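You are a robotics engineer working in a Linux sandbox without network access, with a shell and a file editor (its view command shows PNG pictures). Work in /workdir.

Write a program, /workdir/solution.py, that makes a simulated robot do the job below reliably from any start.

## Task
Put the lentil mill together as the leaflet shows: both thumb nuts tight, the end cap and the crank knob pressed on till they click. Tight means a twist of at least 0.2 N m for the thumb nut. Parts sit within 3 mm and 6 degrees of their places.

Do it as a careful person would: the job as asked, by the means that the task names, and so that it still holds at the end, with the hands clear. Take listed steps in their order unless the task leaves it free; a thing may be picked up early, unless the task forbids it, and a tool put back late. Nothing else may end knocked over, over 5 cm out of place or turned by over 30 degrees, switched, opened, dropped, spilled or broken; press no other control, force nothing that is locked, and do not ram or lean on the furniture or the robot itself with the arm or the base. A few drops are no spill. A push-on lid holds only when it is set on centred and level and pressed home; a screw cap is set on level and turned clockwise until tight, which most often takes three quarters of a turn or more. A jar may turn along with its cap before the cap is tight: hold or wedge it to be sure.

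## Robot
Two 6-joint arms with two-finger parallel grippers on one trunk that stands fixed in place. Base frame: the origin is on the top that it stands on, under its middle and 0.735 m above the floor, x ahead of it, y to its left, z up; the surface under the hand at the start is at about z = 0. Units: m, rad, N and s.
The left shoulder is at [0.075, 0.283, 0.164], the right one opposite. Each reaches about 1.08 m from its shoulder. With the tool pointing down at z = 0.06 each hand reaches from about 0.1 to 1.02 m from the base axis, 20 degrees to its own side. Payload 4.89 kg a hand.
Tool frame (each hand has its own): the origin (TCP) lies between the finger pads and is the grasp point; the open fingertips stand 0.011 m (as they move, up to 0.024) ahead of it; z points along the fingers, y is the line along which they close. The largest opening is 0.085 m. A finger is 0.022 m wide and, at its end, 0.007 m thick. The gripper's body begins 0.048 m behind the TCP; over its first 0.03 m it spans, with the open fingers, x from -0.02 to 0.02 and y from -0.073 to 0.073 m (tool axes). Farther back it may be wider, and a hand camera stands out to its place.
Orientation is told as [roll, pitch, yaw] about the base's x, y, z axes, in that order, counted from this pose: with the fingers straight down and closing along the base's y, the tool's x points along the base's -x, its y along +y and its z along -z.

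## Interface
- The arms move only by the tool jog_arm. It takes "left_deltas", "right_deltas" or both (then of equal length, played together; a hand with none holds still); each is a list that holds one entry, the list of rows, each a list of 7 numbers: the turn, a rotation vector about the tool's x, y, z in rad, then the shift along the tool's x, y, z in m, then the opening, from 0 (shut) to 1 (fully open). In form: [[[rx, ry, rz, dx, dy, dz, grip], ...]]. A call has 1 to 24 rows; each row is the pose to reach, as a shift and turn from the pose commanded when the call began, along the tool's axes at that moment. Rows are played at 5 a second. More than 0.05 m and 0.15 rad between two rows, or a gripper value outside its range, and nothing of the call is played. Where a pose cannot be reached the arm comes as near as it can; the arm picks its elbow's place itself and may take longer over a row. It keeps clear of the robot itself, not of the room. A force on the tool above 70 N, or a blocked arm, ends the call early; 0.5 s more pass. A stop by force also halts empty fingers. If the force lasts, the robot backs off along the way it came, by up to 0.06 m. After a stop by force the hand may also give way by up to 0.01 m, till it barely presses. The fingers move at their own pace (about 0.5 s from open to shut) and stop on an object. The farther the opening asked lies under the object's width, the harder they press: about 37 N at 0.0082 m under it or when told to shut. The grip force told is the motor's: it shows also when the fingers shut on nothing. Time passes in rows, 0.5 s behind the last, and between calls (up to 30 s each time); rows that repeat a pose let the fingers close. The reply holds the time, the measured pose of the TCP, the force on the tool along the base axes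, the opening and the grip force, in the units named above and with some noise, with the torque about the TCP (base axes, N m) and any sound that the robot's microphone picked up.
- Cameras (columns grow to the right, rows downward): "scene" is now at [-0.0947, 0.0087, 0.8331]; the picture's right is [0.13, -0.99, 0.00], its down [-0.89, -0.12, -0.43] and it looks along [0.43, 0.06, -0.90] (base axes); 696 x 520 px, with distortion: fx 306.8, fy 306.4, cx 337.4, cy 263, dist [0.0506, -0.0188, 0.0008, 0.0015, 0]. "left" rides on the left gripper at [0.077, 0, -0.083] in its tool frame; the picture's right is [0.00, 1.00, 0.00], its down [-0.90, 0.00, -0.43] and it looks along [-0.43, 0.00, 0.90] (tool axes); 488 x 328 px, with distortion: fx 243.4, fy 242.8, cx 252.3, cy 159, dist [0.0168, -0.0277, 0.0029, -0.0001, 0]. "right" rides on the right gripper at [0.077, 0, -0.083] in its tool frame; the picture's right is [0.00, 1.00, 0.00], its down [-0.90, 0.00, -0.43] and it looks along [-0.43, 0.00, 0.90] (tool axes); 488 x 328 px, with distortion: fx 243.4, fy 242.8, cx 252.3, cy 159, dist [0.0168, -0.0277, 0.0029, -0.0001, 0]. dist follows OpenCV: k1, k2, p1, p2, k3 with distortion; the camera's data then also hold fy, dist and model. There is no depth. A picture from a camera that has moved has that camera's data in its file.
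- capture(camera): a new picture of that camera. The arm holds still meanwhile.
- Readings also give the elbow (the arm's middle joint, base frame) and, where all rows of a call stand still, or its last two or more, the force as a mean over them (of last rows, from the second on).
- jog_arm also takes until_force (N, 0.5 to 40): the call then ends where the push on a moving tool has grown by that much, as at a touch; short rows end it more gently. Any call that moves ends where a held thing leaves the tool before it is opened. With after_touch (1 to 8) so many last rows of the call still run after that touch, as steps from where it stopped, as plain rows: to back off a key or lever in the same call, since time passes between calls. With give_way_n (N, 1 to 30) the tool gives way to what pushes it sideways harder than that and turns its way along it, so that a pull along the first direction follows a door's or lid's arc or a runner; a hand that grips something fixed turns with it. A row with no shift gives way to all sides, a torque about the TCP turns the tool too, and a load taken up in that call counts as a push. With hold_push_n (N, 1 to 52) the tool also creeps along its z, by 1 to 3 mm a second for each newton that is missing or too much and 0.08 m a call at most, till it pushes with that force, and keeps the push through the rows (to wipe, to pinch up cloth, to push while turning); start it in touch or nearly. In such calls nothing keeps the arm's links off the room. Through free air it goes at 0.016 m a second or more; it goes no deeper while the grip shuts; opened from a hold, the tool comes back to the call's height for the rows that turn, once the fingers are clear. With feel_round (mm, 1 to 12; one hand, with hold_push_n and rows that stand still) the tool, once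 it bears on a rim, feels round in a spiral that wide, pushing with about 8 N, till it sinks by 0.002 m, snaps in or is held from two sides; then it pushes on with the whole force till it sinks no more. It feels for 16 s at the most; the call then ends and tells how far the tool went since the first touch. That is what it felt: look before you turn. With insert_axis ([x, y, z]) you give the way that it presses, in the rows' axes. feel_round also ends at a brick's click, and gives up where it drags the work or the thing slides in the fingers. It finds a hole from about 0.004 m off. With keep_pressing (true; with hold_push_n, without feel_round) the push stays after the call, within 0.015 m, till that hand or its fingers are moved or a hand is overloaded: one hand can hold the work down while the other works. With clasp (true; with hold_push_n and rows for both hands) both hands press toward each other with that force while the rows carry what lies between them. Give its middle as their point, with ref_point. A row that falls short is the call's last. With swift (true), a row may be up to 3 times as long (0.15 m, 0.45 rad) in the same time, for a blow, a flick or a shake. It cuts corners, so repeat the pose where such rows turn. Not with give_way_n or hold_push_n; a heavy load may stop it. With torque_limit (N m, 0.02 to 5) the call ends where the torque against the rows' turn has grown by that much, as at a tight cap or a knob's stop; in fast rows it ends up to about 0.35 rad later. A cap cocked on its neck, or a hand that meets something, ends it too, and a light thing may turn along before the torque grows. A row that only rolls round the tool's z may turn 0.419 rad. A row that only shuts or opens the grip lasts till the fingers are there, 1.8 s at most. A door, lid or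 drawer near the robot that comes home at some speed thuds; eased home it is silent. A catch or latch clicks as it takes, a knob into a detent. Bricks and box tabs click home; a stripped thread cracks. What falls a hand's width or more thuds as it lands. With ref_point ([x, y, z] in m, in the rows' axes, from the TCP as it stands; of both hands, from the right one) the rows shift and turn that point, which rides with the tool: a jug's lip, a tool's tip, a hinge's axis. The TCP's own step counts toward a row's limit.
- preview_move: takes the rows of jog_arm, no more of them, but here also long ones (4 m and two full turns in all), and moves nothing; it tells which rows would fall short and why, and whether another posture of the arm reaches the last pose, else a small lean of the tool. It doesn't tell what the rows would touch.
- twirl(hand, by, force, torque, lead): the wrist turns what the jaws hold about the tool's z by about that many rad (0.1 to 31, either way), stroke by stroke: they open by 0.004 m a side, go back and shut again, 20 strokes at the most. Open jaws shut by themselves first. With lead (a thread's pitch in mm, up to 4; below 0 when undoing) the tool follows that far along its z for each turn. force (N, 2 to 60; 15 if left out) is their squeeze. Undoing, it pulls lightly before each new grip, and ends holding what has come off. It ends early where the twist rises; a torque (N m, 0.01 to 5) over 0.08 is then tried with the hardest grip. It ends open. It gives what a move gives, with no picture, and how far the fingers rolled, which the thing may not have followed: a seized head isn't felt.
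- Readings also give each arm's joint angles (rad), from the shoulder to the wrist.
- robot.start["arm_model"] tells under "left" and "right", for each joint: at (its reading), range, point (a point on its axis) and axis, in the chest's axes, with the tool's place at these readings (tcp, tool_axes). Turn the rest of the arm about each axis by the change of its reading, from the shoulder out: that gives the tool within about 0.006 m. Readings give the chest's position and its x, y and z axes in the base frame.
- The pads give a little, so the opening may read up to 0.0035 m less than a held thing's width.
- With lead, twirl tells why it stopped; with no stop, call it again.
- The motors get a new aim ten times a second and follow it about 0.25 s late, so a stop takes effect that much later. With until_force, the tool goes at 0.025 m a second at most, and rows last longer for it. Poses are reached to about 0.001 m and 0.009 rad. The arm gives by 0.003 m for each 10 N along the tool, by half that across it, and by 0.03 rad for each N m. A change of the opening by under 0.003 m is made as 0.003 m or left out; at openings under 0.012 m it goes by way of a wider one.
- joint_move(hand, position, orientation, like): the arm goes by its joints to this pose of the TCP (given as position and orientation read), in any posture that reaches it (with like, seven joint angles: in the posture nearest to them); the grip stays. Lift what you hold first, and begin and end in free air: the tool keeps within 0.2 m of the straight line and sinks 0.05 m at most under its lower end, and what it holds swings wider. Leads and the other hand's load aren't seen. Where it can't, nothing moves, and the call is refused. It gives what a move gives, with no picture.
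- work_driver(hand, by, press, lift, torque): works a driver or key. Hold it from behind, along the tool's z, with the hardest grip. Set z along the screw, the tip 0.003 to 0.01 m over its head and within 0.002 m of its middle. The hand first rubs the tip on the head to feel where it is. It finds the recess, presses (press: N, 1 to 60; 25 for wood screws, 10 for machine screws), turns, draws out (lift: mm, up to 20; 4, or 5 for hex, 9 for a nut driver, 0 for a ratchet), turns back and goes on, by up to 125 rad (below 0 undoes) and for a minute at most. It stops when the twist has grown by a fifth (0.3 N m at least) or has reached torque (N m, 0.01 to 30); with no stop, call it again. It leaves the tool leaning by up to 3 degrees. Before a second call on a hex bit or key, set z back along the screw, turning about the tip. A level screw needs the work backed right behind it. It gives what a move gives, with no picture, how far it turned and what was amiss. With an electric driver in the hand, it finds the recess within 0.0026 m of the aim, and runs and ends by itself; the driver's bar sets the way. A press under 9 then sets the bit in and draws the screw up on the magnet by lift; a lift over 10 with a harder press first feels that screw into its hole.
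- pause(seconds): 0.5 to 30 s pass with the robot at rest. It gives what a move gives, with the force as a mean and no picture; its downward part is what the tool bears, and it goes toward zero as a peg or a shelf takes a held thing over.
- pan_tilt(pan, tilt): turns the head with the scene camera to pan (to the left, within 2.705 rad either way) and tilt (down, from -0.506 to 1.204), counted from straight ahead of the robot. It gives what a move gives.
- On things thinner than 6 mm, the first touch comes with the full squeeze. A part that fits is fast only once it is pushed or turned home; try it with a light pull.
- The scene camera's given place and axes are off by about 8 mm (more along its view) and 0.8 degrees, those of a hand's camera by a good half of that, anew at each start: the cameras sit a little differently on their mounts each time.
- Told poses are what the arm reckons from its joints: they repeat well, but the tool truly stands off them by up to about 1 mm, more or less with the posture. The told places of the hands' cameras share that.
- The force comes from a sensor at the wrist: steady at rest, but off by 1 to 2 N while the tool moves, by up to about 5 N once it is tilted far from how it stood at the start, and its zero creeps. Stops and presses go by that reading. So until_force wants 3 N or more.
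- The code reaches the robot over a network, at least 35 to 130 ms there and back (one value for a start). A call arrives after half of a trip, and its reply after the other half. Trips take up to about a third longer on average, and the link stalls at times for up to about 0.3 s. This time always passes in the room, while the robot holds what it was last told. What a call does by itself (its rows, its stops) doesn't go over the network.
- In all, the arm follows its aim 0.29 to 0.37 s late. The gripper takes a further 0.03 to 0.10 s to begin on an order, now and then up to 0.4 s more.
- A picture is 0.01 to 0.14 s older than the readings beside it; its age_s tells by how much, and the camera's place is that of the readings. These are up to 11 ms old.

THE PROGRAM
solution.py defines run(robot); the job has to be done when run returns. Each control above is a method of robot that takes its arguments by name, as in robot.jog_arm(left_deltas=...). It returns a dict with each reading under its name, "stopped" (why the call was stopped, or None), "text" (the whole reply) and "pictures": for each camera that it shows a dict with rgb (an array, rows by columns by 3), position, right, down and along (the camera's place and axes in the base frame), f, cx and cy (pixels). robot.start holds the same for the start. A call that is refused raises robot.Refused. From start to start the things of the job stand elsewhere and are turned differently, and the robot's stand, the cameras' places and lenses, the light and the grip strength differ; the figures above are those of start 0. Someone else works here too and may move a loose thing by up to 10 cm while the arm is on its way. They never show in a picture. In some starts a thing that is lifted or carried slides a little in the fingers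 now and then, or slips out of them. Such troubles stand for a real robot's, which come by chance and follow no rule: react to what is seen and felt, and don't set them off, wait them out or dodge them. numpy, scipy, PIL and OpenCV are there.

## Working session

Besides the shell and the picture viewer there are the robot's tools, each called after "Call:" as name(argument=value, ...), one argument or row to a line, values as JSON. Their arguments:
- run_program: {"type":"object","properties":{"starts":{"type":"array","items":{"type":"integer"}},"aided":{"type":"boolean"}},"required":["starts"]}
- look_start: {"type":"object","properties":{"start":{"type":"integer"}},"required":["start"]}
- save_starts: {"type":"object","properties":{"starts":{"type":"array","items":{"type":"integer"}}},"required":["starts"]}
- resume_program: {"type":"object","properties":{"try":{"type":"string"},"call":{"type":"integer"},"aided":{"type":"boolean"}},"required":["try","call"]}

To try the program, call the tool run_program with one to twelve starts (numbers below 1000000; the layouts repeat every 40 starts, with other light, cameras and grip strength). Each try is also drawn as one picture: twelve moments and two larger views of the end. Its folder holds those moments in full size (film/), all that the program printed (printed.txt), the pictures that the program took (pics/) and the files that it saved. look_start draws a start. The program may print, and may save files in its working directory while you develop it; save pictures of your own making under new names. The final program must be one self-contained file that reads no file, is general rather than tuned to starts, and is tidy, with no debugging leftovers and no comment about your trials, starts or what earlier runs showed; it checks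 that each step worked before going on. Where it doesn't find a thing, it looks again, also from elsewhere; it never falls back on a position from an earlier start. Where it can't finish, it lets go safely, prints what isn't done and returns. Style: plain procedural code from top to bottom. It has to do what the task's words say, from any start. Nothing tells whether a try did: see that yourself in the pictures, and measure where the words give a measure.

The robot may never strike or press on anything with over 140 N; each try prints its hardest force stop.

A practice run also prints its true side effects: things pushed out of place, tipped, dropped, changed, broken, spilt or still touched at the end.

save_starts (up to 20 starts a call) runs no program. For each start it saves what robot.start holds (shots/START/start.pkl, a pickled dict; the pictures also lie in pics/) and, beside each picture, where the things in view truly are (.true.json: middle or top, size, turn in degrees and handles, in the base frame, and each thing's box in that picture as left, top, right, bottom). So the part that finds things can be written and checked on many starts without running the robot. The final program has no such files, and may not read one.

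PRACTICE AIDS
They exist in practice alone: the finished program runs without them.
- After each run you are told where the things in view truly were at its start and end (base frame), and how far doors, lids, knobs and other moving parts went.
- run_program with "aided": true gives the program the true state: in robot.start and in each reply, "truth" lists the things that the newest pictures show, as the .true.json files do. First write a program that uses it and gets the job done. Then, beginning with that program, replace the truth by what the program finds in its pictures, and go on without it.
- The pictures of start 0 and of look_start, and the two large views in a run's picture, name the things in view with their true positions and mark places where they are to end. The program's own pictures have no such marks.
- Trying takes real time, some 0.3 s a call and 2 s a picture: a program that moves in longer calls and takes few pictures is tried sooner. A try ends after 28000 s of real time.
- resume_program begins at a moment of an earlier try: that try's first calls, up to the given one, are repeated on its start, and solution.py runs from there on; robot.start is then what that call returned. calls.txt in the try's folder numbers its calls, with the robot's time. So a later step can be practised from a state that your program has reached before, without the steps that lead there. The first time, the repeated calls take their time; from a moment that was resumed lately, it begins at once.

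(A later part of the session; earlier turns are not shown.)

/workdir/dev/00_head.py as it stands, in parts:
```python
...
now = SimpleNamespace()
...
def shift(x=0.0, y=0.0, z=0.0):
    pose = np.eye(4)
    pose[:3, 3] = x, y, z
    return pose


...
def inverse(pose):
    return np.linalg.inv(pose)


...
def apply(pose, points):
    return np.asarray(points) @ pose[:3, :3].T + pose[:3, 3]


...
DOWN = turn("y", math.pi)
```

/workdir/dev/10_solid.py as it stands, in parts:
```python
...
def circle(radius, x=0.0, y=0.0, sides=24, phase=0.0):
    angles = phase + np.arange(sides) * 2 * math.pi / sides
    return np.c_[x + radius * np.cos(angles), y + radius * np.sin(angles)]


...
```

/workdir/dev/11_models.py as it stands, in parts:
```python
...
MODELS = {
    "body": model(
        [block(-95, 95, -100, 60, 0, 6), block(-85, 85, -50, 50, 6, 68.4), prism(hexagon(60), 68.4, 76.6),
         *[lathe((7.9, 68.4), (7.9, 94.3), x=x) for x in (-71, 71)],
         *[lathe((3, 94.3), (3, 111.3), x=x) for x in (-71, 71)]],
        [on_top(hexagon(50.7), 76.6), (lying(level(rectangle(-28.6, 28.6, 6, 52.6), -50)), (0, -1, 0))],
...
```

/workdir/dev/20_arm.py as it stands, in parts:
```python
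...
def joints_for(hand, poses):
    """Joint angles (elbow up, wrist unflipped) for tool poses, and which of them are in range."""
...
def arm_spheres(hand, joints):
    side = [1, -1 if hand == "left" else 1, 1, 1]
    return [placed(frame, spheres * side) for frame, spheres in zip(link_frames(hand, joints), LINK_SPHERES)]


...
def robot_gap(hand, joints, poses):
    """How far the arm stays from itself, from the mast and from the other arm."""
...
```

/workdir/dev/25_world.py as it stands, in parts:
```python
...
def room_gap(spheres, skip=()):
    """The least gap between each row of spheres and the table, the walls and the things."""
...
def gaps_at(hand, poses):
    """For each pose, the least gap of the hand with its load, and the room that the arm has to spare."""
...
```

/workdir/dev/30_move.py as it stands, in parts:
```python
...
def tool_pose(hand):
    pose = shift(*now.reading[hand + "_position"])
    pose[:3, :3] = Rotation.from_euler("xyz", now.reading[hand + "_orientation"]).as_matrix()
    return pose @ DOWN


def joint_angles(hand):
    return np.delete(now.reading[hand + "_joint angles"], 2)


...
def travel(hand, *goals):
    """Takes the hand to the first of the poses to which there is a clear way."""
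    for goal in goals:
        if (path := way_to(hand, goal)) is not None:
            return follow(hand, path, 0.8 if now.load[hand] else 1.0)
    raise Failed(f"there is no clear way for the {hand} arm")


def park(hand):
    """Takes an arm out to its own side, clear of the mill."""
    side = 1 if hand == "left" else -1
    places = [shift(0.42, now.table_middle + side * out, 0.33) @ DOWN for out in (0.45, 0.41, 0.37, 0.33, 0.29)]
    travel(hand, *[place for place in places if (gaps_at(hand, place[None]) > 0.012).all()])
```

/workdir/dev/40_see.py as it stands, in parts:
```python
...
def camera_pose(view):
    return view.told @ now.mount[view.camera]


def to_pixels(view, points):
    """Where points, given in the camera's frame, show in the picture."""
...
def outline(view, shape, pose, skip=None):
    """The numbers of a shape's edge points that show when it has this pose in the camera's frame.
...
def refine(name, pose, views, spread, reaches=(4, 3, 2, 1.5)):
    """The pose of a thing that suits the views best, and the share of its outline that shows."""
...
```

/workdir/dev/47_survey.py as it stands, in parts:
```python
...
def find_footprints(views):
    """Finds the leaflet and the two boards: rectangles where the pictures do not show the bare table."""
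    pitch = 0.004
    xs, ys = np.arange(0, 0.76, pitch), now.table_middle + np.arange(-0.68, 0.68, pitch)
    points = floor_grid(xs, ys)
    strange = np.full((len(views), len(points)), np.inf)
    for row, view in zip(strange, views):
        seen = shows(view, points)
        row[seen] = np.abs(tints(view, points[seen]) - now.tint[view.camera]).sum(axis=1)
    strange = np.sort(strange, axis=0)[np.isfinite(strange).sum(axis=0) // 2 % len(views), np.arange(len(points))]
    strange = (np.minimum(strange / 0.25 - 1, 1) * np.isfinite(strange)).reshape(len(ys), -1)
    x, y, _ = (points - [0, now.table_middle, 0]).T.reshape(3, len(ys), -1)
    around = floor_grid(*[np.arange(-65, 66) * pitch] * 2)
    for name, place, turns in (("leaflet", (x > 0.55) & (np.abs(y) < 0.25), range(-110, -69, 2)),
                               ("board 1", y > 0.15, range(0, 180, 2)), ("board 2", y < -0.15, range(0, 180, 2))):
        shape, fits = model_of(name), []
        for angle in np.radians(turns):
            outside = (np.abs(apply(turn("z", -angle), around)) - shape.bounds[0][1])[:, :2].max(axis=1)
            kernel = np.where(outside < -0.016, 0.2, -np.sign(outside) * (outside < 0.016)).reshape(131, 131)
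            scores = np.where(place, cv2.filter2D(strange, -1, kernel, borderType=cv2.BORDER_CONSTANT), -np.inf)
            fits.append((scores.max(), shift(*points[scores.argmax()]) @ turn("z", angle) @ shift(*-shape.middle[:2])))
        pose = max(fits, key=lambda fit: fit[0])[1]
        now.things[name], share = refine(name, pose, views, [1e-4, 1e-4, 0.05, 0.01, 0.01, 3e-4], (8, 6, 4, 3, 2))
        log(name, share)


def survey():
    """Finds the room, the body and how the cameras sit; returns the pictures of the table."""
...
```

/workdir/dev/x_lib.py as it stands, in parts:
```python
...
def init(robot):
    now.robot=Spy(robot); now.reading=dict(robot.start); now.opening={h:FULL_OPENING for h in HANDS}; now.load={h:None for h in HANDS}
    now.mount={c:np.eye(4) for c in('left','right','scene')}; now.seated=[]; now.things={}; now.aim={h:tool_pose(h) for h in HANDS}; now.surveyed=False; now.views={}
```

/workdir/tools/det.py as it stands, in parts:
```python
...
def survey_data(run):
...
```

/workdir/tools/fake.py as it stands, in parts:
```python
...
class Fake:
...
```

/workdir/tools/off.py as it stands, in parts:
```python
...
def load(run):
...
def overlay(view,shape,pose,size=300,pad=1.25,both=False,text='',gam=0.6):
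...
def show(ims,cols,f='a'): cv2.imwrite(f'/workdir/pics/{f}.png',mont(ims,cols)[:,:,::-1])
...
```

```bash
cd /workdir && cat dev/x_lib.py dev/x_s.py tools/off.py tools/det.py tools/truth.py tools/fake.py tools/t11.py tools/t12.py tools/two.sh tools/build.sh
```

```text
import pickle,time,os
np.set_printoptions(precision=2,suppress=True,linewidth=200,legacy='1.25')
SH=[]; TR={}; CALLS=[0]
NAMES={'mill body':'body','flour drawer':'drawer','mill spindle':'spindle','grinding cone':'cone','grinding ring':'ring','mill hopper':'hopper','spacer sleeve':'sleeve','mill crank':'crank','thumb nut':'nut','spindle end cap':'cap','wooden crank knob':'knob','lentil mill leaflet':'leaflet','mill parts board':'board'}
def log(*a):
    print('[%d %.0fs]'%(CALLS[0],now.reading['clock']),*[('%.4g'%x if isinstance(x,float) else x) for x in a],flush=True)
def from_truth():
    now.things={}; cnt={}
    for i,t in enumerate(TR.values()):
        k=NAMES[t['name']]; cnt[k]=cnt.get(k,0)+1
        now.things[k+' %d'%cnt[k] if k in('nut','board') else k]=shift(*t['centre'])@turn('z',np.radians(t['yaw']))@turn('x',np.radians(t['tilt']) if t['tilt']>40 else 0)@shift(*-MODELS[k].middle)@shift(z=-0.0075 if t['size'][2]==0.025 else 0)
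class Spy:
    """counts calls, keeps pictures and truth"""
    def __init__(s,r): s.r=r; s.start=r.start; s.Refused=r.Refused
    def __getattr__(s,k):
        f=getattr(s.r,k)
        def g(**kw):
            CALLS[0]+=1; r=f(**kw)
            if k=='capture':
                cam=kw['camera']
                SH.append(dict(tag=getattr(now,'tag',''),call=CALLS[0],cam=cam,pic=r['pictures'][cam],truth=r.get('truth'),things=dict(now.things),mount=dict(now.mount),load={h:l and dict(vars(l)) for h,l in now.load.items()},reading={k:v for k,v in now.reading.items() if k not in('pictures','truth','text','arm_model')}))
                pickle.dump(SH[-1],open('shots.pks','ab'))
            elif r.get('stopped') or k!='jog_arm' or len(kw)>1 and set(kw)-{'left_deltas','right_deltas','until_force'} or 'sound' in r['text'] or 'hear' in r['text']:
                print('   <%d %s>'%(CALLS[0],k),' '.join(l for l in r['text'].splitlines() if not any(l.startswith(p) for p in('clock','left_','right_','chest','head','left joints','right joints'))).replace('the force on the tool changed by as much as was asked; the commanded pose now lies on the row\'s line, as far along as the tool got','touch')[:500],flush=True)
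            return r
        return g
def checkpoint(tag):
    d={k:v for k,v in vars(now).items() if k not in('robot','reading')}
    import copy
    d['views']={n:[SimpleNamespace(**{**vars(v),'colour':v.colour.astype('u1'),'shading':None}) for v in vs] for n,vs in now.views.items()}
    pickle.dump((CALLS[0],d),open(f'cp_{tag}.pkl','wb')); log('checkpoint',tag)
def restore(robot,path):
    CALLS[0],d=pickle.load(open(path,'rb')); vars(now).update(d); now.robot=Spy(robot); now.reading=dict(robot.start); now.reading.update(robot.pause(seconds=0.5)); CALLS[0]+=1
    if not hasattr(now,'aim'): now.aim={h:tool_pose(h) for h in HANDS}
    for vs in now.views.values():
        for v in vs:
            v.colour=v.colour.astype('f4'); v.shading=shading(v.colour)
def force(h): return np.array(now.reading[h+'_force'])
def rel(name): return step_between(now.things['body']@SEATS[name],now.things[name])*1000

def init(robot):
    now.robot=Spy(robot); now.reading=dict(robot.start); now.opening={h:FULL_OPENING for h in HANDS}; now.load={h:None for h in HANDS}
    now.mount={c:np.eye(4) for c in('left','right','scene')}; now.seated=[]; now.things={}; now.aim={h:tool_pose(h) for h in HANDS}; now.surveyed=False; now.views={}
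def run(robot):
    init(robot); survey(); log('done',len(SH),now.table_middle)
import glob,pickle,sys,time
for f in sorted(glob.glob('/workdir/dev/[0-9]*.py')): exec(compile(open(f).read(),f,'exec'))
exec(open('/workdir/dev/x_lib.py').read())
sys.path.insert(0,'/workdir/tools')
from mont import mont
np.set_printoptions(precision=2,suppress=True,linewidth=170)
def load(run):
    sh=pickle.load(open(f'/workdir/runs/{run}/shots.pkl','rb')); TR.clear()
    now.mount={c:np.eye(4) for c in('left','right','scene')}; now.things={}; now.load={h:None for h in HANDS}
    vs=[]
    for s in sh:
        now.reading=s['reading']; v=make_view(s['cam'],s['pic']); v.tag=s['tag']; v.reading=s['reading']; vs.append(v)
        for t in s.get('truth') or []:
            if 'size' in t: TR[(t['name'],tuple(t['centre']))]=t
    return vs
def overlay(view,shape,pose,size=300,pad=1.25,both=False,text='',gam=0.6):
    C=inverse(camera_pose(view))@pose
    sh=outline(view,shape,C); px=to_pixels(view,apply(C,shape.points[sh])); al=to_pixels(view,apply(C,shape.corners))
    c=(al.min(0)+al.max(0))/2; r=np.ptp(al,axis=0).max()/2*pad+3; k=size/(2*r)
    M=np.array([[k,0,size/2-k*c[0]],[0,k,size/2-k*c[1]]])
    im=cv2.warpAffine(view.colour,M,(size,size),flags=cv2.INTER_CUBIC)
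    im=(255*(np.clip(im,0,255)/255.)**gam).astype('u1')
    for p in px@M[:,:2].T+M[:,2]: cv2.circle(im,(int(p[0]*4),int(p[1]*4)),3,(0,255,0),-1,cv2.LINE_AA,2)
    im=im[::-1,::-1].copy(); cv2.putText(im,text,(2,12),0,0.42,(255,0,255),1)
    return im
def show(ims,cols,f='a'): cv2.imwrite(f'/workdir/pics/{f}.png',mont(ims,cols)[:,:,::-1])
def shots(run):
    out=[]
    with open(f'/workdir/runs/{run}/shots.pks','rb') as f:
        while True:
            try: out.append(pickle.load(f))
            except EOFError: return out
def state(s):
    now.reading=s['reading']; now.things=dict(s['things']); now.mount=s['mount']; now.load={h:l and SimpleNamespace(**l) for h,l in s['load'].items()}
    now.opening={h:s['reading'][h+'_gripper_width'] for h in HANDS}
    v=make_view(s['cam'],s['pic']); v.tag=s['tag']; v.call=s['call']; return v
exec(open('/workdir/tools/off.py').read())
import os
def survey_data(run):
    n=int(run.split('start')[1]); S=shots(run); now.mount={c:np.eye(4) for c in('left','right','scene')}; now.load={h:None for h in HANDS}
    now.things=dict(S[0]['things']); now.seated=[]; V=[]; TR.clear(); now.views={}
    for s in S[:15]:
        now.reading=s['reading']; v=make_view(s['cam'],s['pic']); v.tag=s['tag']; V.append(v)
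        for t in s.get('truth') or []:
            if 'size' in t: TR[(t['name'],)+tuple(np.round(t['centre'][:2],2))]=t
            elif t['name']=='napkin': now.true_middle=t['centre'][1]+0.594
    now.table_middle=table_middle(V[0],now.things['body'][1,3])
    return V
def err(kind,P):
    c=apply(P,MODELS[kind].middle); ts=[t for t in TR.values() if NAMES[t['name']]==kind]
    if not ts: return 999,999,999
    t=min(ts,key=lambda t:np.linalg.norm(t['centre']-c)); tl=math.degrees(lean(P))
    if MODELS[kind].reversible: tl=min(tl,180-tl); t={**t,'tilt':min(t['tilt'],180-t['tilt'])}
    return round(np.linalg.norm((t['centre']-c)[:2 if kind=='board' else 3])*1000),round(tl-t['tilt']),round(wrap(math.degrees(heading(P))-t['yaw'],360/MODELS[kind].symmetry)) if MODELS[kind].symmetry<ROUND and t['tilt']<30 else 0
RUNS=['024_start%d'%n for n in (0,1,2,3,7,10,14,17,29,30)]
import json,glob,os,pickle,numpy as np
def layout(n):
    T={}
    for m in map(int,os.listdir('/workdir/shots')):
        if m%40==n%40:
            for f in glob.glob(f'/workdir/shots/{m}/pics/*.true.json'):
                for t in json.load(open(f))['things']:
                    if 'size' in t: T[(t['name'],round(t['centre'][0],2),round(t['centre'][1],2))]=t
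    return list(T.values())
if __name__=='__main__':
    for n in range(40):
        T=layout(n); print(n,len(T),' '.join('%s%d'%(t['name'].split()[-1],t['tilt']) for t in T if t['tilt']>3 and not('knob' in t['name'] and abs(t['tilt']-90)<13)),end=' | ')
# kinematic stand-in for the robot: checks planning offline (no pictures but the start ones)
exec(open('/workdir/tools/off.py').read())
class Fake:
    class Refused(Exception): pass
    def __init__(s,n):
        s.start=pickle.load(open(f'/workdir/shots/{n}/start.pkl','rb')); s.r=dict(s.start); now.reading=s.r; s.pose={h:tool_pose(h) for h in HANDS}; s.t=0
    def reply(s):
        r={'stopped':None,'text':'','clock':s.t}
        for h in HANDS:
            P=s.pose[h]; r[h+'_position']=P[:3,3]; r[h+'_orientation']=Rotation.from_matrix((P@DOWN)[:3,:3]).as_euler('xyz')
            r[h+'_joint angles']=np.insert(joints_for(h,P[None])[0][0],2,0)
        return r
    def jog_arm(s,**k):
        for h in HANDS:
            if h+'_deltas' in k: rows=k[h+'_deltas'][0]; s.pose[h]=s.pose[h]@nudge(np.array(rows[-1][:6])); s.t+=0.2*len(rows)+0.6
        return s.reply()
    def pan_tilt(s,**k): return s.reply()
    def capture(s,camera): return {'pictures':s.start['pictures']}
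class Spy:
    def __new__(c,r): return r
exec(open('/workdir/tools/fake.py').read())
for n in sorted(map(int,os.listdir('/workdir/shots')))[int(sys.argv[1])::2]:
    L=[]; log=lambda *a:L.append(a) if a[0]!='body' or a[1]<0.5 else 0; t0=time.time()
    init(Fake(n))
    try: V=survey(); print(n,len(V),'%.0f/%.0fs'%(now.robot.t,time.time()-t0),*L,end=' | ')
    except Failed as e: print(n,'FAIL',e,L,end=' | ')
exec(open('/workdir/tools/det.py').read())
for run in RUNS[int(sys.argv[1])::2]:
    V=survey_data(run); t0=time.time(); L={}; log=lambda *a:L.update({a[0]:a[1]}); m0=now.table_middle
    find_body(V[0]); H=[v for v in V if shows(v,apply(now.things['body'],[0,0,.07]))[0]]
    e0=err('body',now.things['body'])
    sh=calibrate(H)
    m1=table_middle(V[0],now.things['body'][1,3]); now.table_middle=m1
    print(run[9:],e0,err('body',now.things['body']),'%.2f'%(sh),'mid %.0f %.0f'%((m0-now.true_middle)*1000,(m1-now.true_middle)*1000),end=' ')
    now.tint={c:table_tint([v for v in V if v.camera==c]) for c in now.mount}; find_footprints(V)
    for n in('leaflet','board 1','board 2'): print('%.2f'%L[n],err(kind_of(n),now.things[n]),end=' ')
    print(*now.tint.values(),'%.0fs'%(time.time()-t0),flush=True)
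    pickle.dump((now.things,now.mount,now.table_middle,now.tint),open(f'/workdir/runs/{run}/room.pkl','wb'))
#!/bin/bash
export OMP_NUM_THREADS=1 OPENBLAS_NUM_THREADS=1; cd /workdir; f=$1; shift
python3 $f 0 "$@" > /tmp/a.txt 2>&1 & python3 $f 1 "$@" > /tmp/b.txt 2>&1; wait; cat /tmp/a.txt /tmp/b.txt
#!/bin/bash
cd /workdir; cat dev/[0-9]*.py "$@" > solution.py; python3 -m py_compile solution.py
```

```bash
cd /workdir && cat dev/x_m0.py dev/x_m1.py dev/x_m2.py dev/x_m4.py dev/x_m7.py; ls runs; df -h /workdir | tail -1
```

```text
def begin(robot):
    now.robot=Spy(robot); now.reading=dict(robot.start); now.opening={h:0.085 for h in HANDS}; now.load={h:None for h in HANDS}
    now.mount={c:np.eye(4) for c in('left','right','scene')}; now.seated=[]; now.things={}; now.aim={h:tool_pose(h) for h in HANDS}
    def truth(r):
        for t in r.get('truth') or []:
            if 'size' in t: TR[(t['name'],tuple(t['centre']))]=t
    truth(robot.start); from_truth(); ly=now.things['leaflet'][1,3]; now.back_wall=0.76; now.left_wall=round(ly/0.05)*0.05+0.68
    o=round(ly/0.05)*0.05; views=[]
    for h,ys in (('right',(-0.38,-0.13)),('left',(0.38,0.13))):
        now.opening[h]=0.0; now.tag='survey'
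        for x,y in ((0.44,ys[1]),(0.44,ys[0]),(0.25,ys[0]),(0.25,ys[1])):
            views.append(look_at(h,(x,y+o,0),[0.32,0.35],[0],lambda _,j:abs(j[:,5]),skip=list(now.things))); truth(SH[-1])
        from_truth(); now.opening[h]=0.085; now.tag='body'
        views+=study_body(h)
        if h=='right': park(h)
    things=now.things; now.things={'body':things['body']}
    log('calib',calibrate([v for v in views if in_sight(v,apply(inverse(v.told)@things['body'],[[0,0,.07]]))[0]]),[step_between(np.eye(4),now.mount[h])*1000 for h in HANDS])
    now.things={**things,**now.things}
    now.things['holder']=shift(*now.things['spindle'][:2,3],0.01)
    now.views={}
    for n in SEATS:
        c=middle_of(n); V=now.views[n]=[v for v in views if in_sight(v,apply(inverse(v.told),[c]))[0]]
        t=min((t for t in TR.values() if NAMES[t['name']]==kind_of(n)),key=lambda t:np.linalg.norm(t['centre']-c)); best=None; yaw=np.radians(t['yaw'])
        for d in (np.arange(12)*np.pi/6 if 3<t['tilt']<175 else [0]):
            T=shift(*c)@turn('z',d)@turn('x',np.radians(t['tilt']))@turn('z',yaw-d)@shift(*-model_of(n).middle)
            T,s=settled(n,T,V)
            if best is None or s>best[0]: best=s,T
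        now.things[n]=best[1]; log(n,len(V),best[0],(middle_of(n)-c)*1000,np.degrees([heading(best[1]),lean(best[1])]),t['yaw'],t['tilt'])
    checkpoint('start')
def fetch(h,n,goal,leave,grasps=None):
    now.tag=n; c=middle_of(n); now.opening[h]=max(now.opening[h],0.05)
    now.views[n].append(look_at(h,c,[0.17,0.2,0.24],[0.5,0.7,0.3],skip=[n,'holder']))
    b=now.things[n]; now.things[n],s=settled(n,b,now.views[n]); log('inspect',n,s,step_between(b,now.things[n])*1000)
    B=now.things['body']
    cost,g,goal=choose_grasp(h,n,now.things[n],alike(n,B@goal),B[:3,:3]@leave,grasps or grasps_of(kind_of(n)))
    log('grasp',cost,g.tilt,g.aside,(g.tool@shift(z=fingertip(g.width)))[:3,3]*1000)
    goal=inverse(B)@goal
    pick(h,n,g)
    study_load(h,[take_view(h)])
    travel(h,B@shift(*leave)@goal@g.tool)
    v=take_view(h); study_mill([v]); study_load(h,[v])
    return goal,g
def aim(h,pose): return now.things['body']@pose@inverse(now.load[h].in_hand)
def where(h,goal,txt=''): log(txt,'at',step_between(now.things['body']@goal,now.things[now.load[h].name])*1000,'F',force(h),now.reading[h+'_torque'])
def begin(robot):
    now.robot=Spy(robot); now.reading=dict(robot.start); now.opening={h:0.085 for h in HANDS}; now.load={h:None for h in HANDS}
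    now.mount={c:np.eye(4) for c in('left','right','scene')}; now.seated=[]; now.things={}
    def truth(r):
        for t in r.get('truth') or []:
            if 'size' in t: TR[(t['name'],tuple(t['centre']))]=t
    truth(robot.start); from_truth(); ly=now.things['leaflet'][1,3]; now.back_wall=0.76; now.left_wall=round(ly/0.05)*0.05+0.68
    o=round(ly/0.05)*0.05; views=[]
    for h,ys in (('right',(-0.38,-0.13)),('left',(0.38,0.13))):
        now.opening[h]=0.0; now.tag='survey'
        for x,y in ((0.44,ys[1]),(0.44,ys[0]),(0.25,ys[0]),(0.25,ys[1])):
            views.append(look_at(h,(x,y+o,0),[0.32,0.35],[0],lambda _,j:abs(j[:,5]),skip=list(now.things))); truth(SH[-1])
        from_truth(); now.opening[h]=0.085; now.tag='body'
        views+=study_body(h)
        if h=='right': park(h)
    things=now.things; now.things={'body':things['body']}
    log('calib',calibrate([v for v in views if in_sight(v,apply(inverse(v.told)@things['body'],[[0,0,.07]]))[0]]),[step_between(np.eye(4),now.mount[h])*1000 for h in HANDS])
    now.things={**things,**now.things}
    now.things['holder']=shift(*now.things['spindle'][:2,3],0.01)
    now.views={}
    for n in SEATS:
        c=middle_of(n); V=now.views[n]=[v for v in views if in_sight(v,apply(inverse(v.told),[c]))[0]]
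        t=min((t for t in TR.values() if NAMES[t['name']]==kind_of(n)),key=lambda t:np.linalg.norm(t['centre']-c)); best=None; yaw=np.radians(t['yaw'])
        for d in (np.arange(12)*np.pi/6 if 3<t['tilt']<175 else [0]):
            T=shift(*c)@turn('z',d)@turn('x',np.radians(t['tilt']))@turn('z',yaw-d)@shift(*-model_of(n).middle)
            T,s=settled(n,T,V)
            if best is None or s>best[0]: best=s,T
        now.things[n]=best[1]; log(n,len(V),best[0],(middle_of(n)-c)*1000,np.degrees([heading(best[1]),lean(best[1])]),t['yaw'],t['tilt'])
    checkpoint('start')
def fetch(h,n,goal,leave,grasps=None):
    now.tag=n; c=middle_of(n); now.opening[h]=max(now.opening[h],0.05)
    now.views[n].append(look_at(h,c,[0.17,0.2,0.24],[0.5,0.7,0.3],skip=[n,'holder']))
    b=now.things[n]; now.things[n],s=settled(n,b,now.views[n]); log('inspect',n,s,step_between(b,now.things[n])*1000)
    B=now.things['body']
    cost,g,goal=choose_grasp(h,n,now.things[n],alike(n,B@goal),B[:3,:3]@leave,grasps or grasps_of(kind_of(n)))
    log('grasp',cost,g.tilt,g.aside,(g.tool@shift(z=fingertip(g.width)))[:3,3]*1000)
    goal=inverse(B)@goal
    pick(h,n,g)
    study_load(h,[take_view(h)])
    travel(h,B@shift(*leave)@goal@g.tool)
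    v=take_view(h); study_mill([v]); study_load(h,[v])
    return goal,g
def aim(h,pose): return now.things['body']@pose@inverse(now.load[h].in_hand)
def where(h,goal,txt=''): log(txt,'at',step_between(now.things['body']@goal,now.things[now.load[h].name])*1000,'F',force(h),now.reading[h+'_torque'])
def run(robot):
    begin(robot)
    h='left'
    goal,g=fetch(h,'drawer',SEATS['drawer']@shift(0,-0.045,0.002),np.array([0,-0.052,0.0]))
    checkpoint('drawer_hover')
    go_straight(h,aim(h,shift(y=-0.047)@goal)); where(h,goal)
    log(feel_to(h,aim(h,shift(y=-0.035)@goal),6)); where(h,goal)
    log(feel_to(h,aim(h,goal),8,0.005)); where(h,goal)
    log(feel_to(h,aim(h,shift(z=-0.002)@goal),4)); where(h,goal)
    let_go(h); take_view(h)
    checkpoint('drawer_half')
    B=now.things['body']
    now.opening[h]=0
    P=lambda y:B@shift(0,y,0.024)@turn('z',heading(inverse(B)@tool_pose(h)@DOWN))@DOWN@shift(z=-fingertip(0))
    travel(h,P(-0.05-0.045-0.0256-0.011-0.008))
    log(feel_to(h,P(-0.05-0.0256-0.011+0.004),8,0.004),step_between(B,tool_pose(h))*1000,force(h))
    go_straight(h,B@shift(0,-0.008,0.05)@inverse(B)@tool_pose(h))
    now.things['drawer']=B@SEATS['drawer']; now.seated.append('drawer')
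    checkpoint('drawer')
    goal,g=fetch(h,'spindle',SEATS['spindle'],np.array([0,0,0.035]))
    checkpoint('spindle_hover')
    go_straight(h,aim(h,shift(z=0.019)@goal)); where(h,goal)
    log(feel_to(h,aim(h,shift(z=-0.003)@goal),6)); where(h,goal)
    let_go(h); take_view(h); now.seated.append('spindle')
    checkpoint('spindle')
def down(h,goal,legs):
    for z,pace,f in legs:
        if f is None: go_straight(h,aim(h,shift(z=z)@goal)); where(h,goal); continue
        r=feel_to(h,aim(h,shift(z=z)@goal),f,pace); where(h,goal,'stop' if r else 'free')
        if r: return
def run(robot):
    restore(robot,'/workdir/runs/012_start20/cp_cone.pkl')
    h='left'
    goal,g=fetch(h,'ring',SEATS['ring'],np.array([0,0,0.12]))
    checkpoint('ring_hover')
    down(h,goal,[(0.035,0,None)]); v=take_view(h); study_mill([v]); study_load(h,[v])
    down(h,goal,[(0.012,0,None),(-0.003,0.002,6)])
    let_go(h); take_view(h); now.seated.append('ring'); park(h)
    checkpoint('ring')
    h='right'
    goal,g=fetch(h,'hopper',SEATS['hopper'],np.array([0,0,0.095]))
    checkpoint('hopper_hover')
    down(h,goal,[(0.055,0,None),(0.022,0.004,6),(-0.003,0.002,6)])
    let_go(h); take_view(h); now.seated.append('hopper')
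    checkpoint('hopper')
    goal,g=fetch(h,'nut 1',SEATS['nut 1'],np.array([0,0,0.03]),[g for g in grasps_of('nut') if g.tilt==0 and g.aside==0 and g.spot==0])
    checkpoint('nut_hover')
    down(h,goal,[(0.016,0,None),(0,0.001,4)])
    checkpoint('nut_on')
def down(h,goal,legs):
    for z,pace,f in legs:
        if f is None: go_straight(h,aim(h,shift(z=z)@goal)); where(h,goal); continue
        r=feel_to(h,aim(h,shift(z=z)@goal),f,pace); where(h,goal,'stop' if r else 'free')
        if r: return
def roll(hand, angle, sink=0.0, **options):
    count = math.ceil(abs(angle) / 0.4); grip=now.opening[hand]/FULL_OPENING
    rows=[[0,0,angle*k/count,0,0,sink*k/count,grip] for k in range(1,count+1)]
    return record(now.robot.jog_arm(**{hand+'_deltas':[rows]},**options))
def tr(h,name):
    take_view(h); return [(t['centre'],t['yaw'],t['tilt']) for t in SH[-1]['truth'] if NAMES.get(t['name'])==name and t['centre'][2]>0.05]
def run(robot):
    restore(robot,'/workdir/runs/013_start20/cp_nut_on.pkl'); CALLS[0]=146
    h='right'; B=now.things['body']; now.load[h]=None; now.opening[h]=0.038
    go_straight(h,shift(z=0.05)@tool_pose(h)); now.things['nut 1']=B@SEATS['nut 1']; now.seated.append('nut 1')
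    goal,g=fetch(h,'nut 2',SEATS['nut 2'],np.array([0,0,0.03]),[g for g in grasps_of('nut') if g.tilt==0 and g.aside==0 and g.spot==0 and g.tool[2,3]>0.033])
    down(h,goal,[(0.016,0,None),(0,0.001,4)]); now.load[h]=None
    done=0
    while done<32:
        a=min(33-done,2.7-joint_angles(h)[5])
        r=roll(h,a,a/6.283*0.001,torque_limit=0.15); done+=a
        log(done,tr(h,'nut'),step_between(B,tool_pose(h))[3:]*1000,force(h),r[h+'_torque'],joint_angles(h)[5])
        if r['stopped']: break
        set_grip(h,0.034)
        roll(h,(-2.7 if done<32 else 0)-joint_angles(h)[5]); set_grip(h,0.018)
    r=record(now.robot.twirl(hand=h,by=20,force=15,torque=0.3,lead=1.0)); log(tr(h,'nut'))
    now.opening[h]=0.038; go_straight(h,shift(z=0.05)@tool_pose(h)); now.things['nut 2']=now.things['body']@SEATS['nut 2']; now.seated.append('nut 2')
    checkpoint('nuts')
    goal,g=fetch(h,'sleeve',SEATS['sleeve'],np.array([0,0,0.055]))
    down(h,goal,[(0.04,0,None),(-0.003,0.002,6)]); let_go(h); log(tr(h,'sleeve')); now.seated.append('sleeve')
    checkpoint('sleeve')
    goal,g=fetch(h,'crank',SEATS['crank'],np.array([0,0,0.045]))
    checkpoint('crank_hover')
    down(h,goal,[(0.028,0,None),(-0.003,0.002,6)]); let_go(h); log(tr(h,'crank')); now.seated.append('crank')
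    checkpoint('crank')
    goal,g=fetch(h,'cap',SEATS['cap'],np.array([0,0,0.032]))
    checkpoint('cap_hover')
    down(h,goal,[(0.016,0,None),(-0.003,0.001,5)]); down(h,goal,[(-0.012,0.001,30)]); let_go(h); log(tr(h,'cap')); now.seated.append('cap')
    checkpoint('cap')
    n='knob'; c=middle_of(n); v=look_at(h,c,[.2],[.3],skip=[n]); now.things[n],s=settled(n,now.things[n],[v]); now.views[n]=[v]; log(s)
    goal,g=fetch(h,'knob',SEATS['knob'],np.array([0,0,0.032]))
    checkpoint('knob_hover')
    down(h,goal,[(0.018,0,None),(-0.003,0.001,5)]); down(h,goal,[(-0.012,0.001,30)]); let_go(h); log(tr(h,'knob')); now.seated.append('knob')
    park(h)
def down(h,goal,legs):
    for z,pace,f in legs:
        if f is None: go_straight(h,aim(h,shift(z=z)@goal)); where(h,goal); continue
        r=feel_to(h,aim(h,shift(z=z)@goal),f,pace); where(h,goal,'stop' if r else 'free')
        if r: return
def roll(hand, angle, sink=0.0, **options):
    count = math.ceil(abs(angle) / 0.4); grip=now.opening[hand]/FULL_OPENING
    rows=[[0,0,angle*k/count,0,0,sink*k/count,grip] for k in range(1,count+1)]
    return record(now.robot.jog_arm(**{hand+'_deltas':[rows]},**options))
def tr(h,name):
    take_view(h); return [(t['centre'],t['yaw'],t['tilt']) for t in SH[-1]['truth'] if NAMES.get(t['name'])==name and t['centre'][2]>0.05]

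def press(h,goal):
    for i in range(16):
        r=jog(h,[shift(z=-0.0007)@now.aim[h],shift(z=-0.0014)@now.aim[h]]); where(h,goal,r.get('heard'))
        if r.get('heard') or force(h)[2]>32: break
    jog(h,[shift(z=force(h)[2]*0.00033)@now.aim[h]]); where(h,goal,'eased')


def press(h,goal,n=24,lim=32):
    for i in range(n):
        r=jog(h,[shift(z=-0.001)@now.aim[h],shift(z=-0.002)@now.aim[h]]); where(h,goal,r.get('heard'))
        if r.get('heard') or force(h)[2]>lim: break
    jog(h,[shift(z=force(h)[2]*0.00033)@now.aim[h]]); where(h,goal,'eased')
def run(robot):
    restore(robot,'/workdir/runs/015_start20/cp_crank.pkl'); h='right'
    B=now.things['body']; SAG=lambda a:shift(z=.006)@turn('y',a)@shift(z=-.006)
    now.things['crank']=B@SEATS['crank']@SAG(.07)
    n='knob'; c=middle_of(n); v=look_at(h,c,[.2],[.3],skip=[n]); now.things[n],s=settled(n,now.things[n],[v]); now.views[n]=[v]; log(s)
    goal,g=fetch(h,'knob',SEATS['knob'],np.array([0,0,0.032])); B=now.things['body']
    v=take_view(h); c,s=refine('crank',B@SEATS['crank']@SAG(.07),[v],[.01,.03,.1,.0005,.0005,.0005]); log('crank',s,step_between(B@SEATS['crank'],c)*1000,apply(inverse(B)@c,[.075,0,.021])*1000)
    goal=inverse(B)@c@shift(.075,0,.0075); goal=goal@turn('z',heading(inverse(B@goal)@now.things['knob']))
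    go_straight(h,aim(h,goal@shift(z=0.018))); where(h,goal)
    feel_to(h,aim(h,goal@shift(z=-0.003)),4,0.001); where(h,goal)
    checkpoint('knob_on')
    press(h,goal); let_go(h); log(tr(h,'knob'),tr(h,'crank')); now.seated.append('knob')
    checkpoint('knob')
    goal,g=fetch(h,'cap',SEATS['cap'],np.array([0,0,0.032]))
    down(h,goal,[(0.016,0,None),(-0.003,0.001,5)]); press(h,goal); let_go(h); log(tr(h,'cap'),tr(h,'crank'),tr(h,'knob')); now.seated.append('cap')
    park(h)
002_start1
004_start1
005_start1
006_start1
007_start7
008_start7
009_start2
009_start20
010_start14
010_start16
010_start22
010_start24
010_start25
010_start28
010_start34
010_start39
011_start20
012_start20
013_start20
014_start20
015_start20
016_start20
017_start20
018_start20
019_start20
020_start20
021_start20
022_start20
024_start0
024_start1
024_start10
024_start14
024_start17
024_start2
024_start29
024_start3
024_start30
024_start39
024_start7
024_start8
/dev/vda        252G  2.8G   79G   4% /
```

View /workdir/start0/pics/000_scene.png

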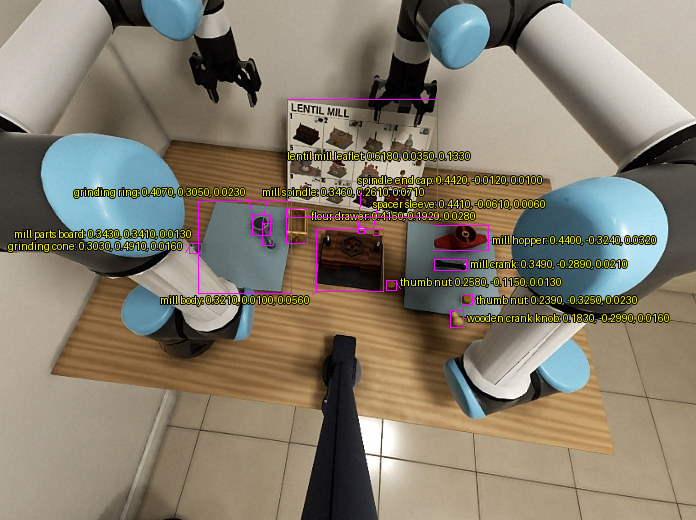

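```bash
cd /workdir && cat > tools/t14.py <<'EOF'
exec(open('/workdir/tools/det.py').read())
V=survey_data(sys.argv[1])
show([v.colour.astype('u1')[::-1,::-1].copy() for v in V[1:] if v.tag=='survey'][:8],3)
print([v.tag for v in V])
for t in TR.values(): print(t['name'],t['centre'],t['yaw'],t['tilt'])
EOF
python3 tools/t14.py 024_start14; tools/two.sh tools/t11.py
```

```text
['', 'survey', 'survey', 'survey', 'survey', 'body', 'body', 'body', 'survey', 'survey', 'survey', 'survey', 'body', 'body', 'body']
mill body [0.33, 0.189, 0.056] -99.0 0
flour drawer [0.444, 0.55, 0.031] -24.0 0
mill spindle [0.301, 0.456, 0.071] -101.0 0
grinding ring [0.392, 0.374, 0.021] -21.0 19
mill hopper [0.379, -0.049, 0.032] 85.0 0
spacer sleeve [0.138, -0.064, 0.009] 86.0 90
mill crank [0.308, -0.131, 0.021] -92.0 0
thumb nut [0.175, 0.094, 0.013] 35.0 0
thumb nut [0.21, 0.022, 0.013] 73.0 0
spindle end cap [0.312, 0.047, 0.01] 10.0 0
wooden crank knob [0.19, -0.236, 0.024] 142.0 90
mill parts board [0.315, 0.534, 0.013] -101.0 0
lentil mill leaflet [0.609, 0.172, 0.133] -87.0 0
mill parts board [0.303, -0.133, 0.005] -92.0 0
grinding cone [0.2, 0.612, 0.022] -96.0 0
0 15 58/6s | 2 15 59/5s | 4 15 58/3s | 6 15 59/3s | 8 FAIL there is no clear way for the left arm [] | 10 15 60/4s | 12 15 58/3s | 14 15 59/5s | 16 15 59/4s | 18 15 62/3s | 20 15 58/3s | 22 15 60/4s | 24 15 59/4s | 26 15 59/4s | 28 15 60/4s | 30 15 58/5s | 32 15 58/5s | 34 15 61/4s | 36 15 58/3s | 38 15 60/4s | 41 15 58/5s | 43 15 58/6s | 45 15 59/4s | 47 15 59/4s | 49 15 59/4s | 51 15 59/4s | 53 15 58/6s | 55 15 58/6s | 57 15 59/4s | 114 15 59/4s | 1 15 58/7s | 3 15 58/6s | 5 15 57/3s | 7 15 58/3s | 9 15 59/4s | 11 15 60/5s | 13 15 59/4s | 15 15 58/3s | 17 15 58/3s | 19 15 58/3s | 21 15 58/4s | 23 15 58/4s | 25 15 60/4s |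 27 15 59/5s | 29 15 58/5s | 31 15 58/4s | 33 15 58/4s | 35 15 60/3s | 37 15 58/4s | 39 15 60/4s | 42 15 61/7s | 44 15 58/5s | 46 15 60/4s | 48 15 58/3s | 50 15 59/3s ('body', 0.489868625120472) | 52 15 58/6s | 54 15 58/7s | 56 15 61/6s | 74 15 60/4s | 154 15 60/4s | 
```

```bash
cd /workdir && cat > tools/t15.py <<'EOF'
exec(open('/workdir/tools/fake.py').read())
log=lambda *a:print(a)
init(Fake(8))
try: survey()
except Failed as e:
    import traceback; traceback.print_exc(limit=3)
    print(now.table_middle,tool_pose('left'),joint_angles('left'),tool_pose('right')[:3,3])
    print(gaps_at('left',tool_pose('left')[None]))
    for out in (0.45,0.41,0.37,0.33,0.29,0.25,0.2):
        P=shift(0.42,now.table_middle+out,0.33)@DOWN; j=joints_for('left',P[None])[0]
        print(out,gaps_at('left',P[None]),robot_gap('left',j,P[None]),[room_gap(l) for l in arm_spheres('left',j)])
EOF
python3 tools/t15.py
```

```text
('body', 0.5360615653628548)
-0.1850000000000196 [[-1.   -0.   -0.    0.56]
 [-0.    1.   -0.   -0.02]
 [ 0.    0.   -1.    0.34]
 [ 0.    0.    0.    1.  ]] [0.52 0.39 1.12 1.51 1.57 0.52] [ 0.42 -0.64  0.33]
[[0.05 0.04]]
0.45 [[0.05 0.  ]] [0.05] [array([-0.05]), array([0.02]), array([0.04]), array([0.05]), array([0.05])]
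0.41 [[ 0.05 -0.01]] [0.05] [array([-0.05]), array([0.01]), array([0.05]), array([0.05]), array([0.05])]
0.37 [[ 0.05 -0.01]] [0.05] [array([-0.05]), array([0.01]), array([0.05]), array([0.05]), array([0.05])]
0.33 [[ 0.05 -0.01]] [0.05] [array([-0.05]), array([0.01]), array([0.05]), array([0.05]), array([0.05])]
0.29 [[ 0.05 -0.  ]] [0.05] [array([-0.05]), array([0.01]), array([0.05]), array([0.05]), array([0.05])]
0.25 [[0.05 0.01]] [0.05] [array([-0.05]), array([0.02]), array([0.05]), array([0.05]), array([0.05])]
0.2 [[0.05 0.03]] [0.05] [array([-0.05]), array([0.05]), array([0.05]), array([0.05]), array([0.05])]Traceback (most recent call last):
  File "/workdir/tools/t15.py", line 4, in <module>
    try: survey()
         ~~~~~~^^
  File "/workdir/dev/47_survey.py", line 79, in survey
    park(hand)
    ~~~~^^^^^^
  File "/workdir/dev/30_move.py", line 133, in park
    travel(hand, *[place for place in places if (gaps_at(hand, place[None]) > 0.012).all()])
    ~~~~~~^^^^^^^^^^^^^^^^^^^^^^^^^^^^^^^^^^^^^^^^^^^^^^^^^^^^^^^^^^^^^^^^^^^^^^^^^^^^^^^^^^
Failed: there is no clear way for the left arm
```

View /workdir/pics/a.png

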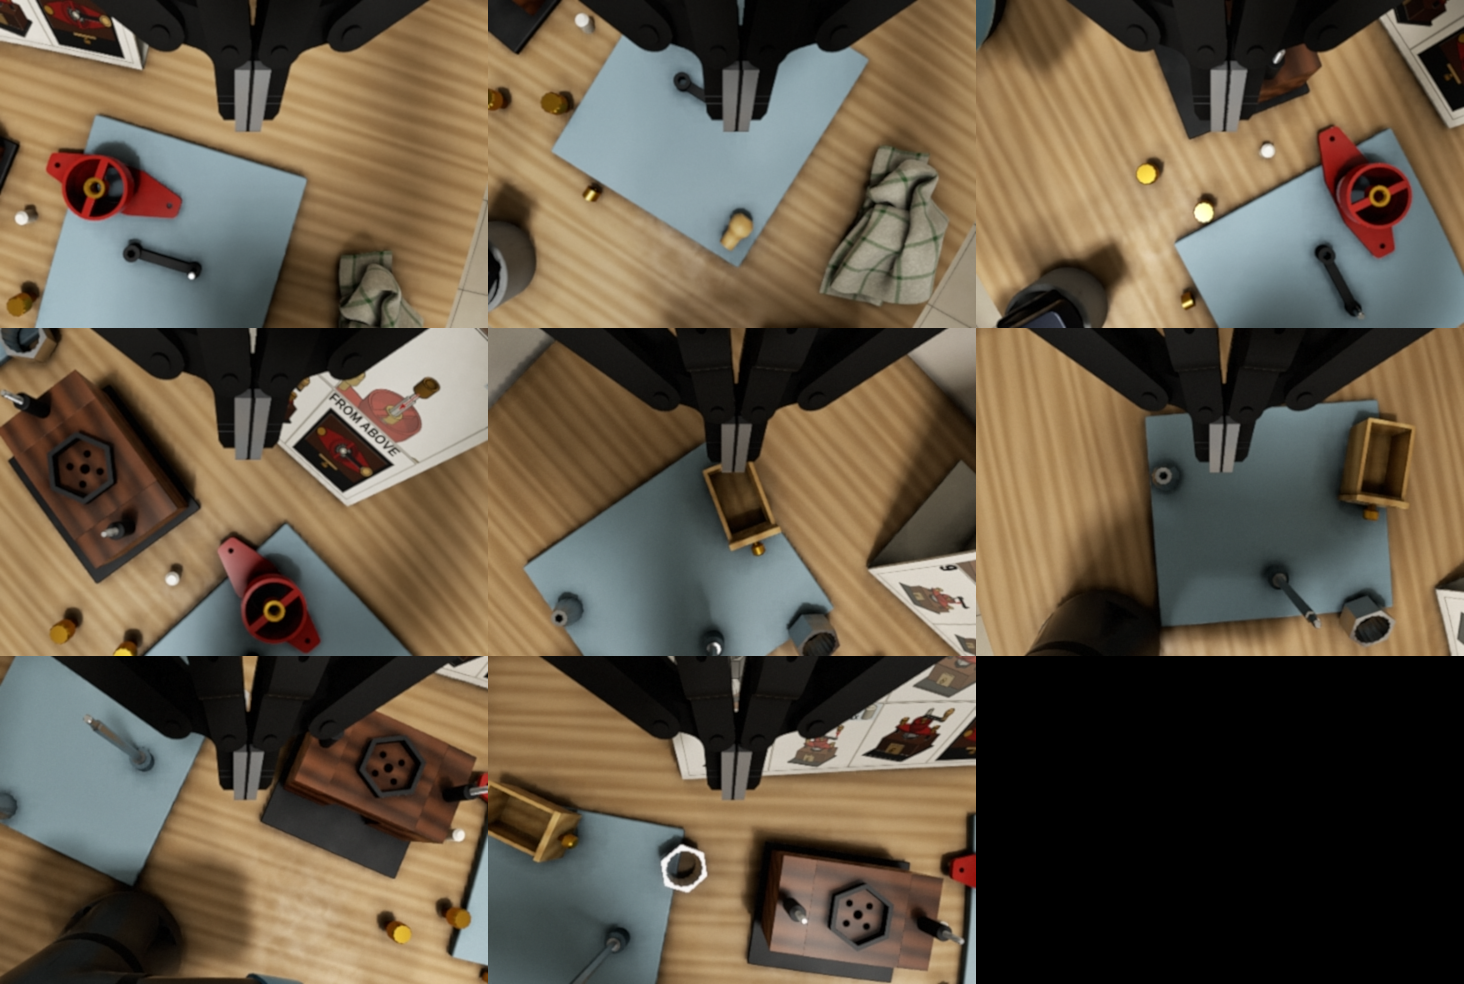

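```bash
cd /workdir && python3 - <<'EOF'
import re
p='dev/30_move.py'; s=open(p).read()
old=s[s.index('def park(hand):'):]
new='''def park(hand):
    """Takes an arm out to its own side, clear of the mill."""
    side = 1 if hand == "left" else -1
    places = [shift(x, now.table_middle + side * out, z) @ DOWN for out in (0.45, 0.4, 0.35, 0.3, 0.25, 0.2)
              for x, z in ((0.42, 0.33), (0.55, 0.33), (0.55, 0.45))]
    travel(hand, *[place for place in places if (gaps_at(hand, place[None]) > 0.012).all()])


'''
open(p,'w').write(s.replace(old,new))
p='dev/47_survey.py'; s=open(p).read()
s=s.replace('''        pose = max(fits, key=lambda fit: fit[0])[1]
        now.things[name], share = refine(name, pose, views, [1e-4, 1e-4, 0.05, 0.01, 0.01, 3e-4], (8, 6, 4, 3, 2))
''','''        pose = max(fits, key=lambda fit: fit[0])[1]
        fits = [refine(name, shift(x=x) @ pose, views, [1e-4, 1e-4, 0.05, 0.01, 0.01, 3e-4], (8, 6, 4, 3, 2))
                for x in ((-0.024, -0.012, 0, 0.012) if name == "leaflet" else (0,))]
        now.things[name], share = max(fits, key=lambda fit: fit[1])
''')
open(p,'w').write(s)
EOF
sed -i 's/print(\*now.tint.values(),/print(/' tools/t12.py; tools/two.sh tools/t12.py; python3 tools/t15.py | tail -3
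```

```text
0 (21, 0, 0) (1, 0, 0) 0.68 mid 30 -0 0.57 (3, 0, 0) 0.47 (0, 0, 0) 0.57 (1, 0, 0) 15s
2 (7, 0, -1) (0, 0, 0) 0.70 mid -15 -10 0.54 (3, 0, -1) 0.56 (0, 0, 0) 0.55 (2, 0, 0) 15s
7 (17, 0, 0) (1, 0, 0) 0.65 mid -20 -10 0.47 (3, 0, 0) 0.41 (0, 0, 0) 0.58 (1, 0, 0) 14s
14 (3, 0, 0) (1, 0, 0) 0.69 mid 5 -5 0.45 (19, 0, 0) 0.48 (1, 0, 0) 0.53 (1, 0, 0) 15s
29 (9, 0, -1) (0, 0, 0) 0.68 mid -25 -5 0.64 (3, 0, 0) 0.59 (0, 0, 0) 0.60 (1, 0, 0) 15s
1 (4, 0, -1) (1, 0, 0) 0.67 mid -0 -10 0.36 (19, 0, 0) 0.58 (2, 0, 0) 0.53 (1, 0, 0) 15s
3 (11, 0, 0) (0, 0, 0) 0.71 mid -25 -15 0.57 (3, 0, 0) 0.54 (1, 0, 0) 0.52 (2, 0, 0) 15s
10 (30, 0, -1) (2, 0, 0) 0.65 mid -30 -10 0.29 (25, 0, 1) 0.52 (1, 0, 0) 0.53 (1, 0, 0) 15s
17 (9, 0, 0) (1, 0, 0) 0.68 mid -10 -10 0.49 (2, 0, -1) 0.60 (0, 0, 0) 0.55 (1, 0, 0) 15s
30 (14, 0, 1) (0, 0, 0) 0.72 mid -20 -0 0.56 (2, 0, 0) 0.57 (0, 0, 0) 0.54 (1, 0, 0) 15s
('body', 0.5360615653628548)
```

```bash
cd /workdir && cat > tools/t16.py <<'EOF'
exec(open('/workdir/tools/det.py').read())
ims=[]
for run in ('024_start14','024_start10'):
    V=survey_data(run); now.things,now.mount,now.table_middle,now.tint=pickle.load(open(f'/workdir/runs/{run}/room.pkl','rb'))
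    t=[t for t in TR.values() if 'leaflet' in t['name']][0]; print(t, apply(now.things['leaflet'],MODELS['leaflet'].middle)*1000)
    ims.append(overlay(V[0],MODELS['leaflet'],now.things['leaflet'],420,1.2)[::-1,::-1])
    for v in V[1:]:
        if v.tag=='survey' and len(outline(v,MODELS['leaflet'],inverse(camera_pose(v))@now.things['leaflet']))>40 and len(ims)%3:
            C=inverse(camera_pose(v))@now.things['leaflet']; sh=outline(v,MODELS['leaflet'],C); im=v.colour.astype('u1').copy()
            for p in to_pixels(v,apply(C,MODELS['leaflet'].points[sh])): cv2.circle(im,(int(p[0]),int(p[1])),1,(0,255,0),-1)
            ims.append(cv2.resize(im,(420,420)))
show(ims,3)
EOF
python3 tools/t16.py
```

```text
{'name': 'lentil mill leaflet', 'centre': [0.609, 0.172, 0.133], 'size': [0.42, 0.193, 0.265], 'yaw': -87.0, 'tilt': 0, 'foot_top_z': [0.0, 0.265]} [609.53 190.76 133.93]
{'name': 'lentil mill leaflet', 'centre': [0.616, -0.085, 0.133], 'size': [0.42, 0.193, 0.265], 'yaw': -95.0, 'tilt': 0, 'foot_top_z': [0.0, 0.265]} [ 618.66 -110.08  133.26]
```

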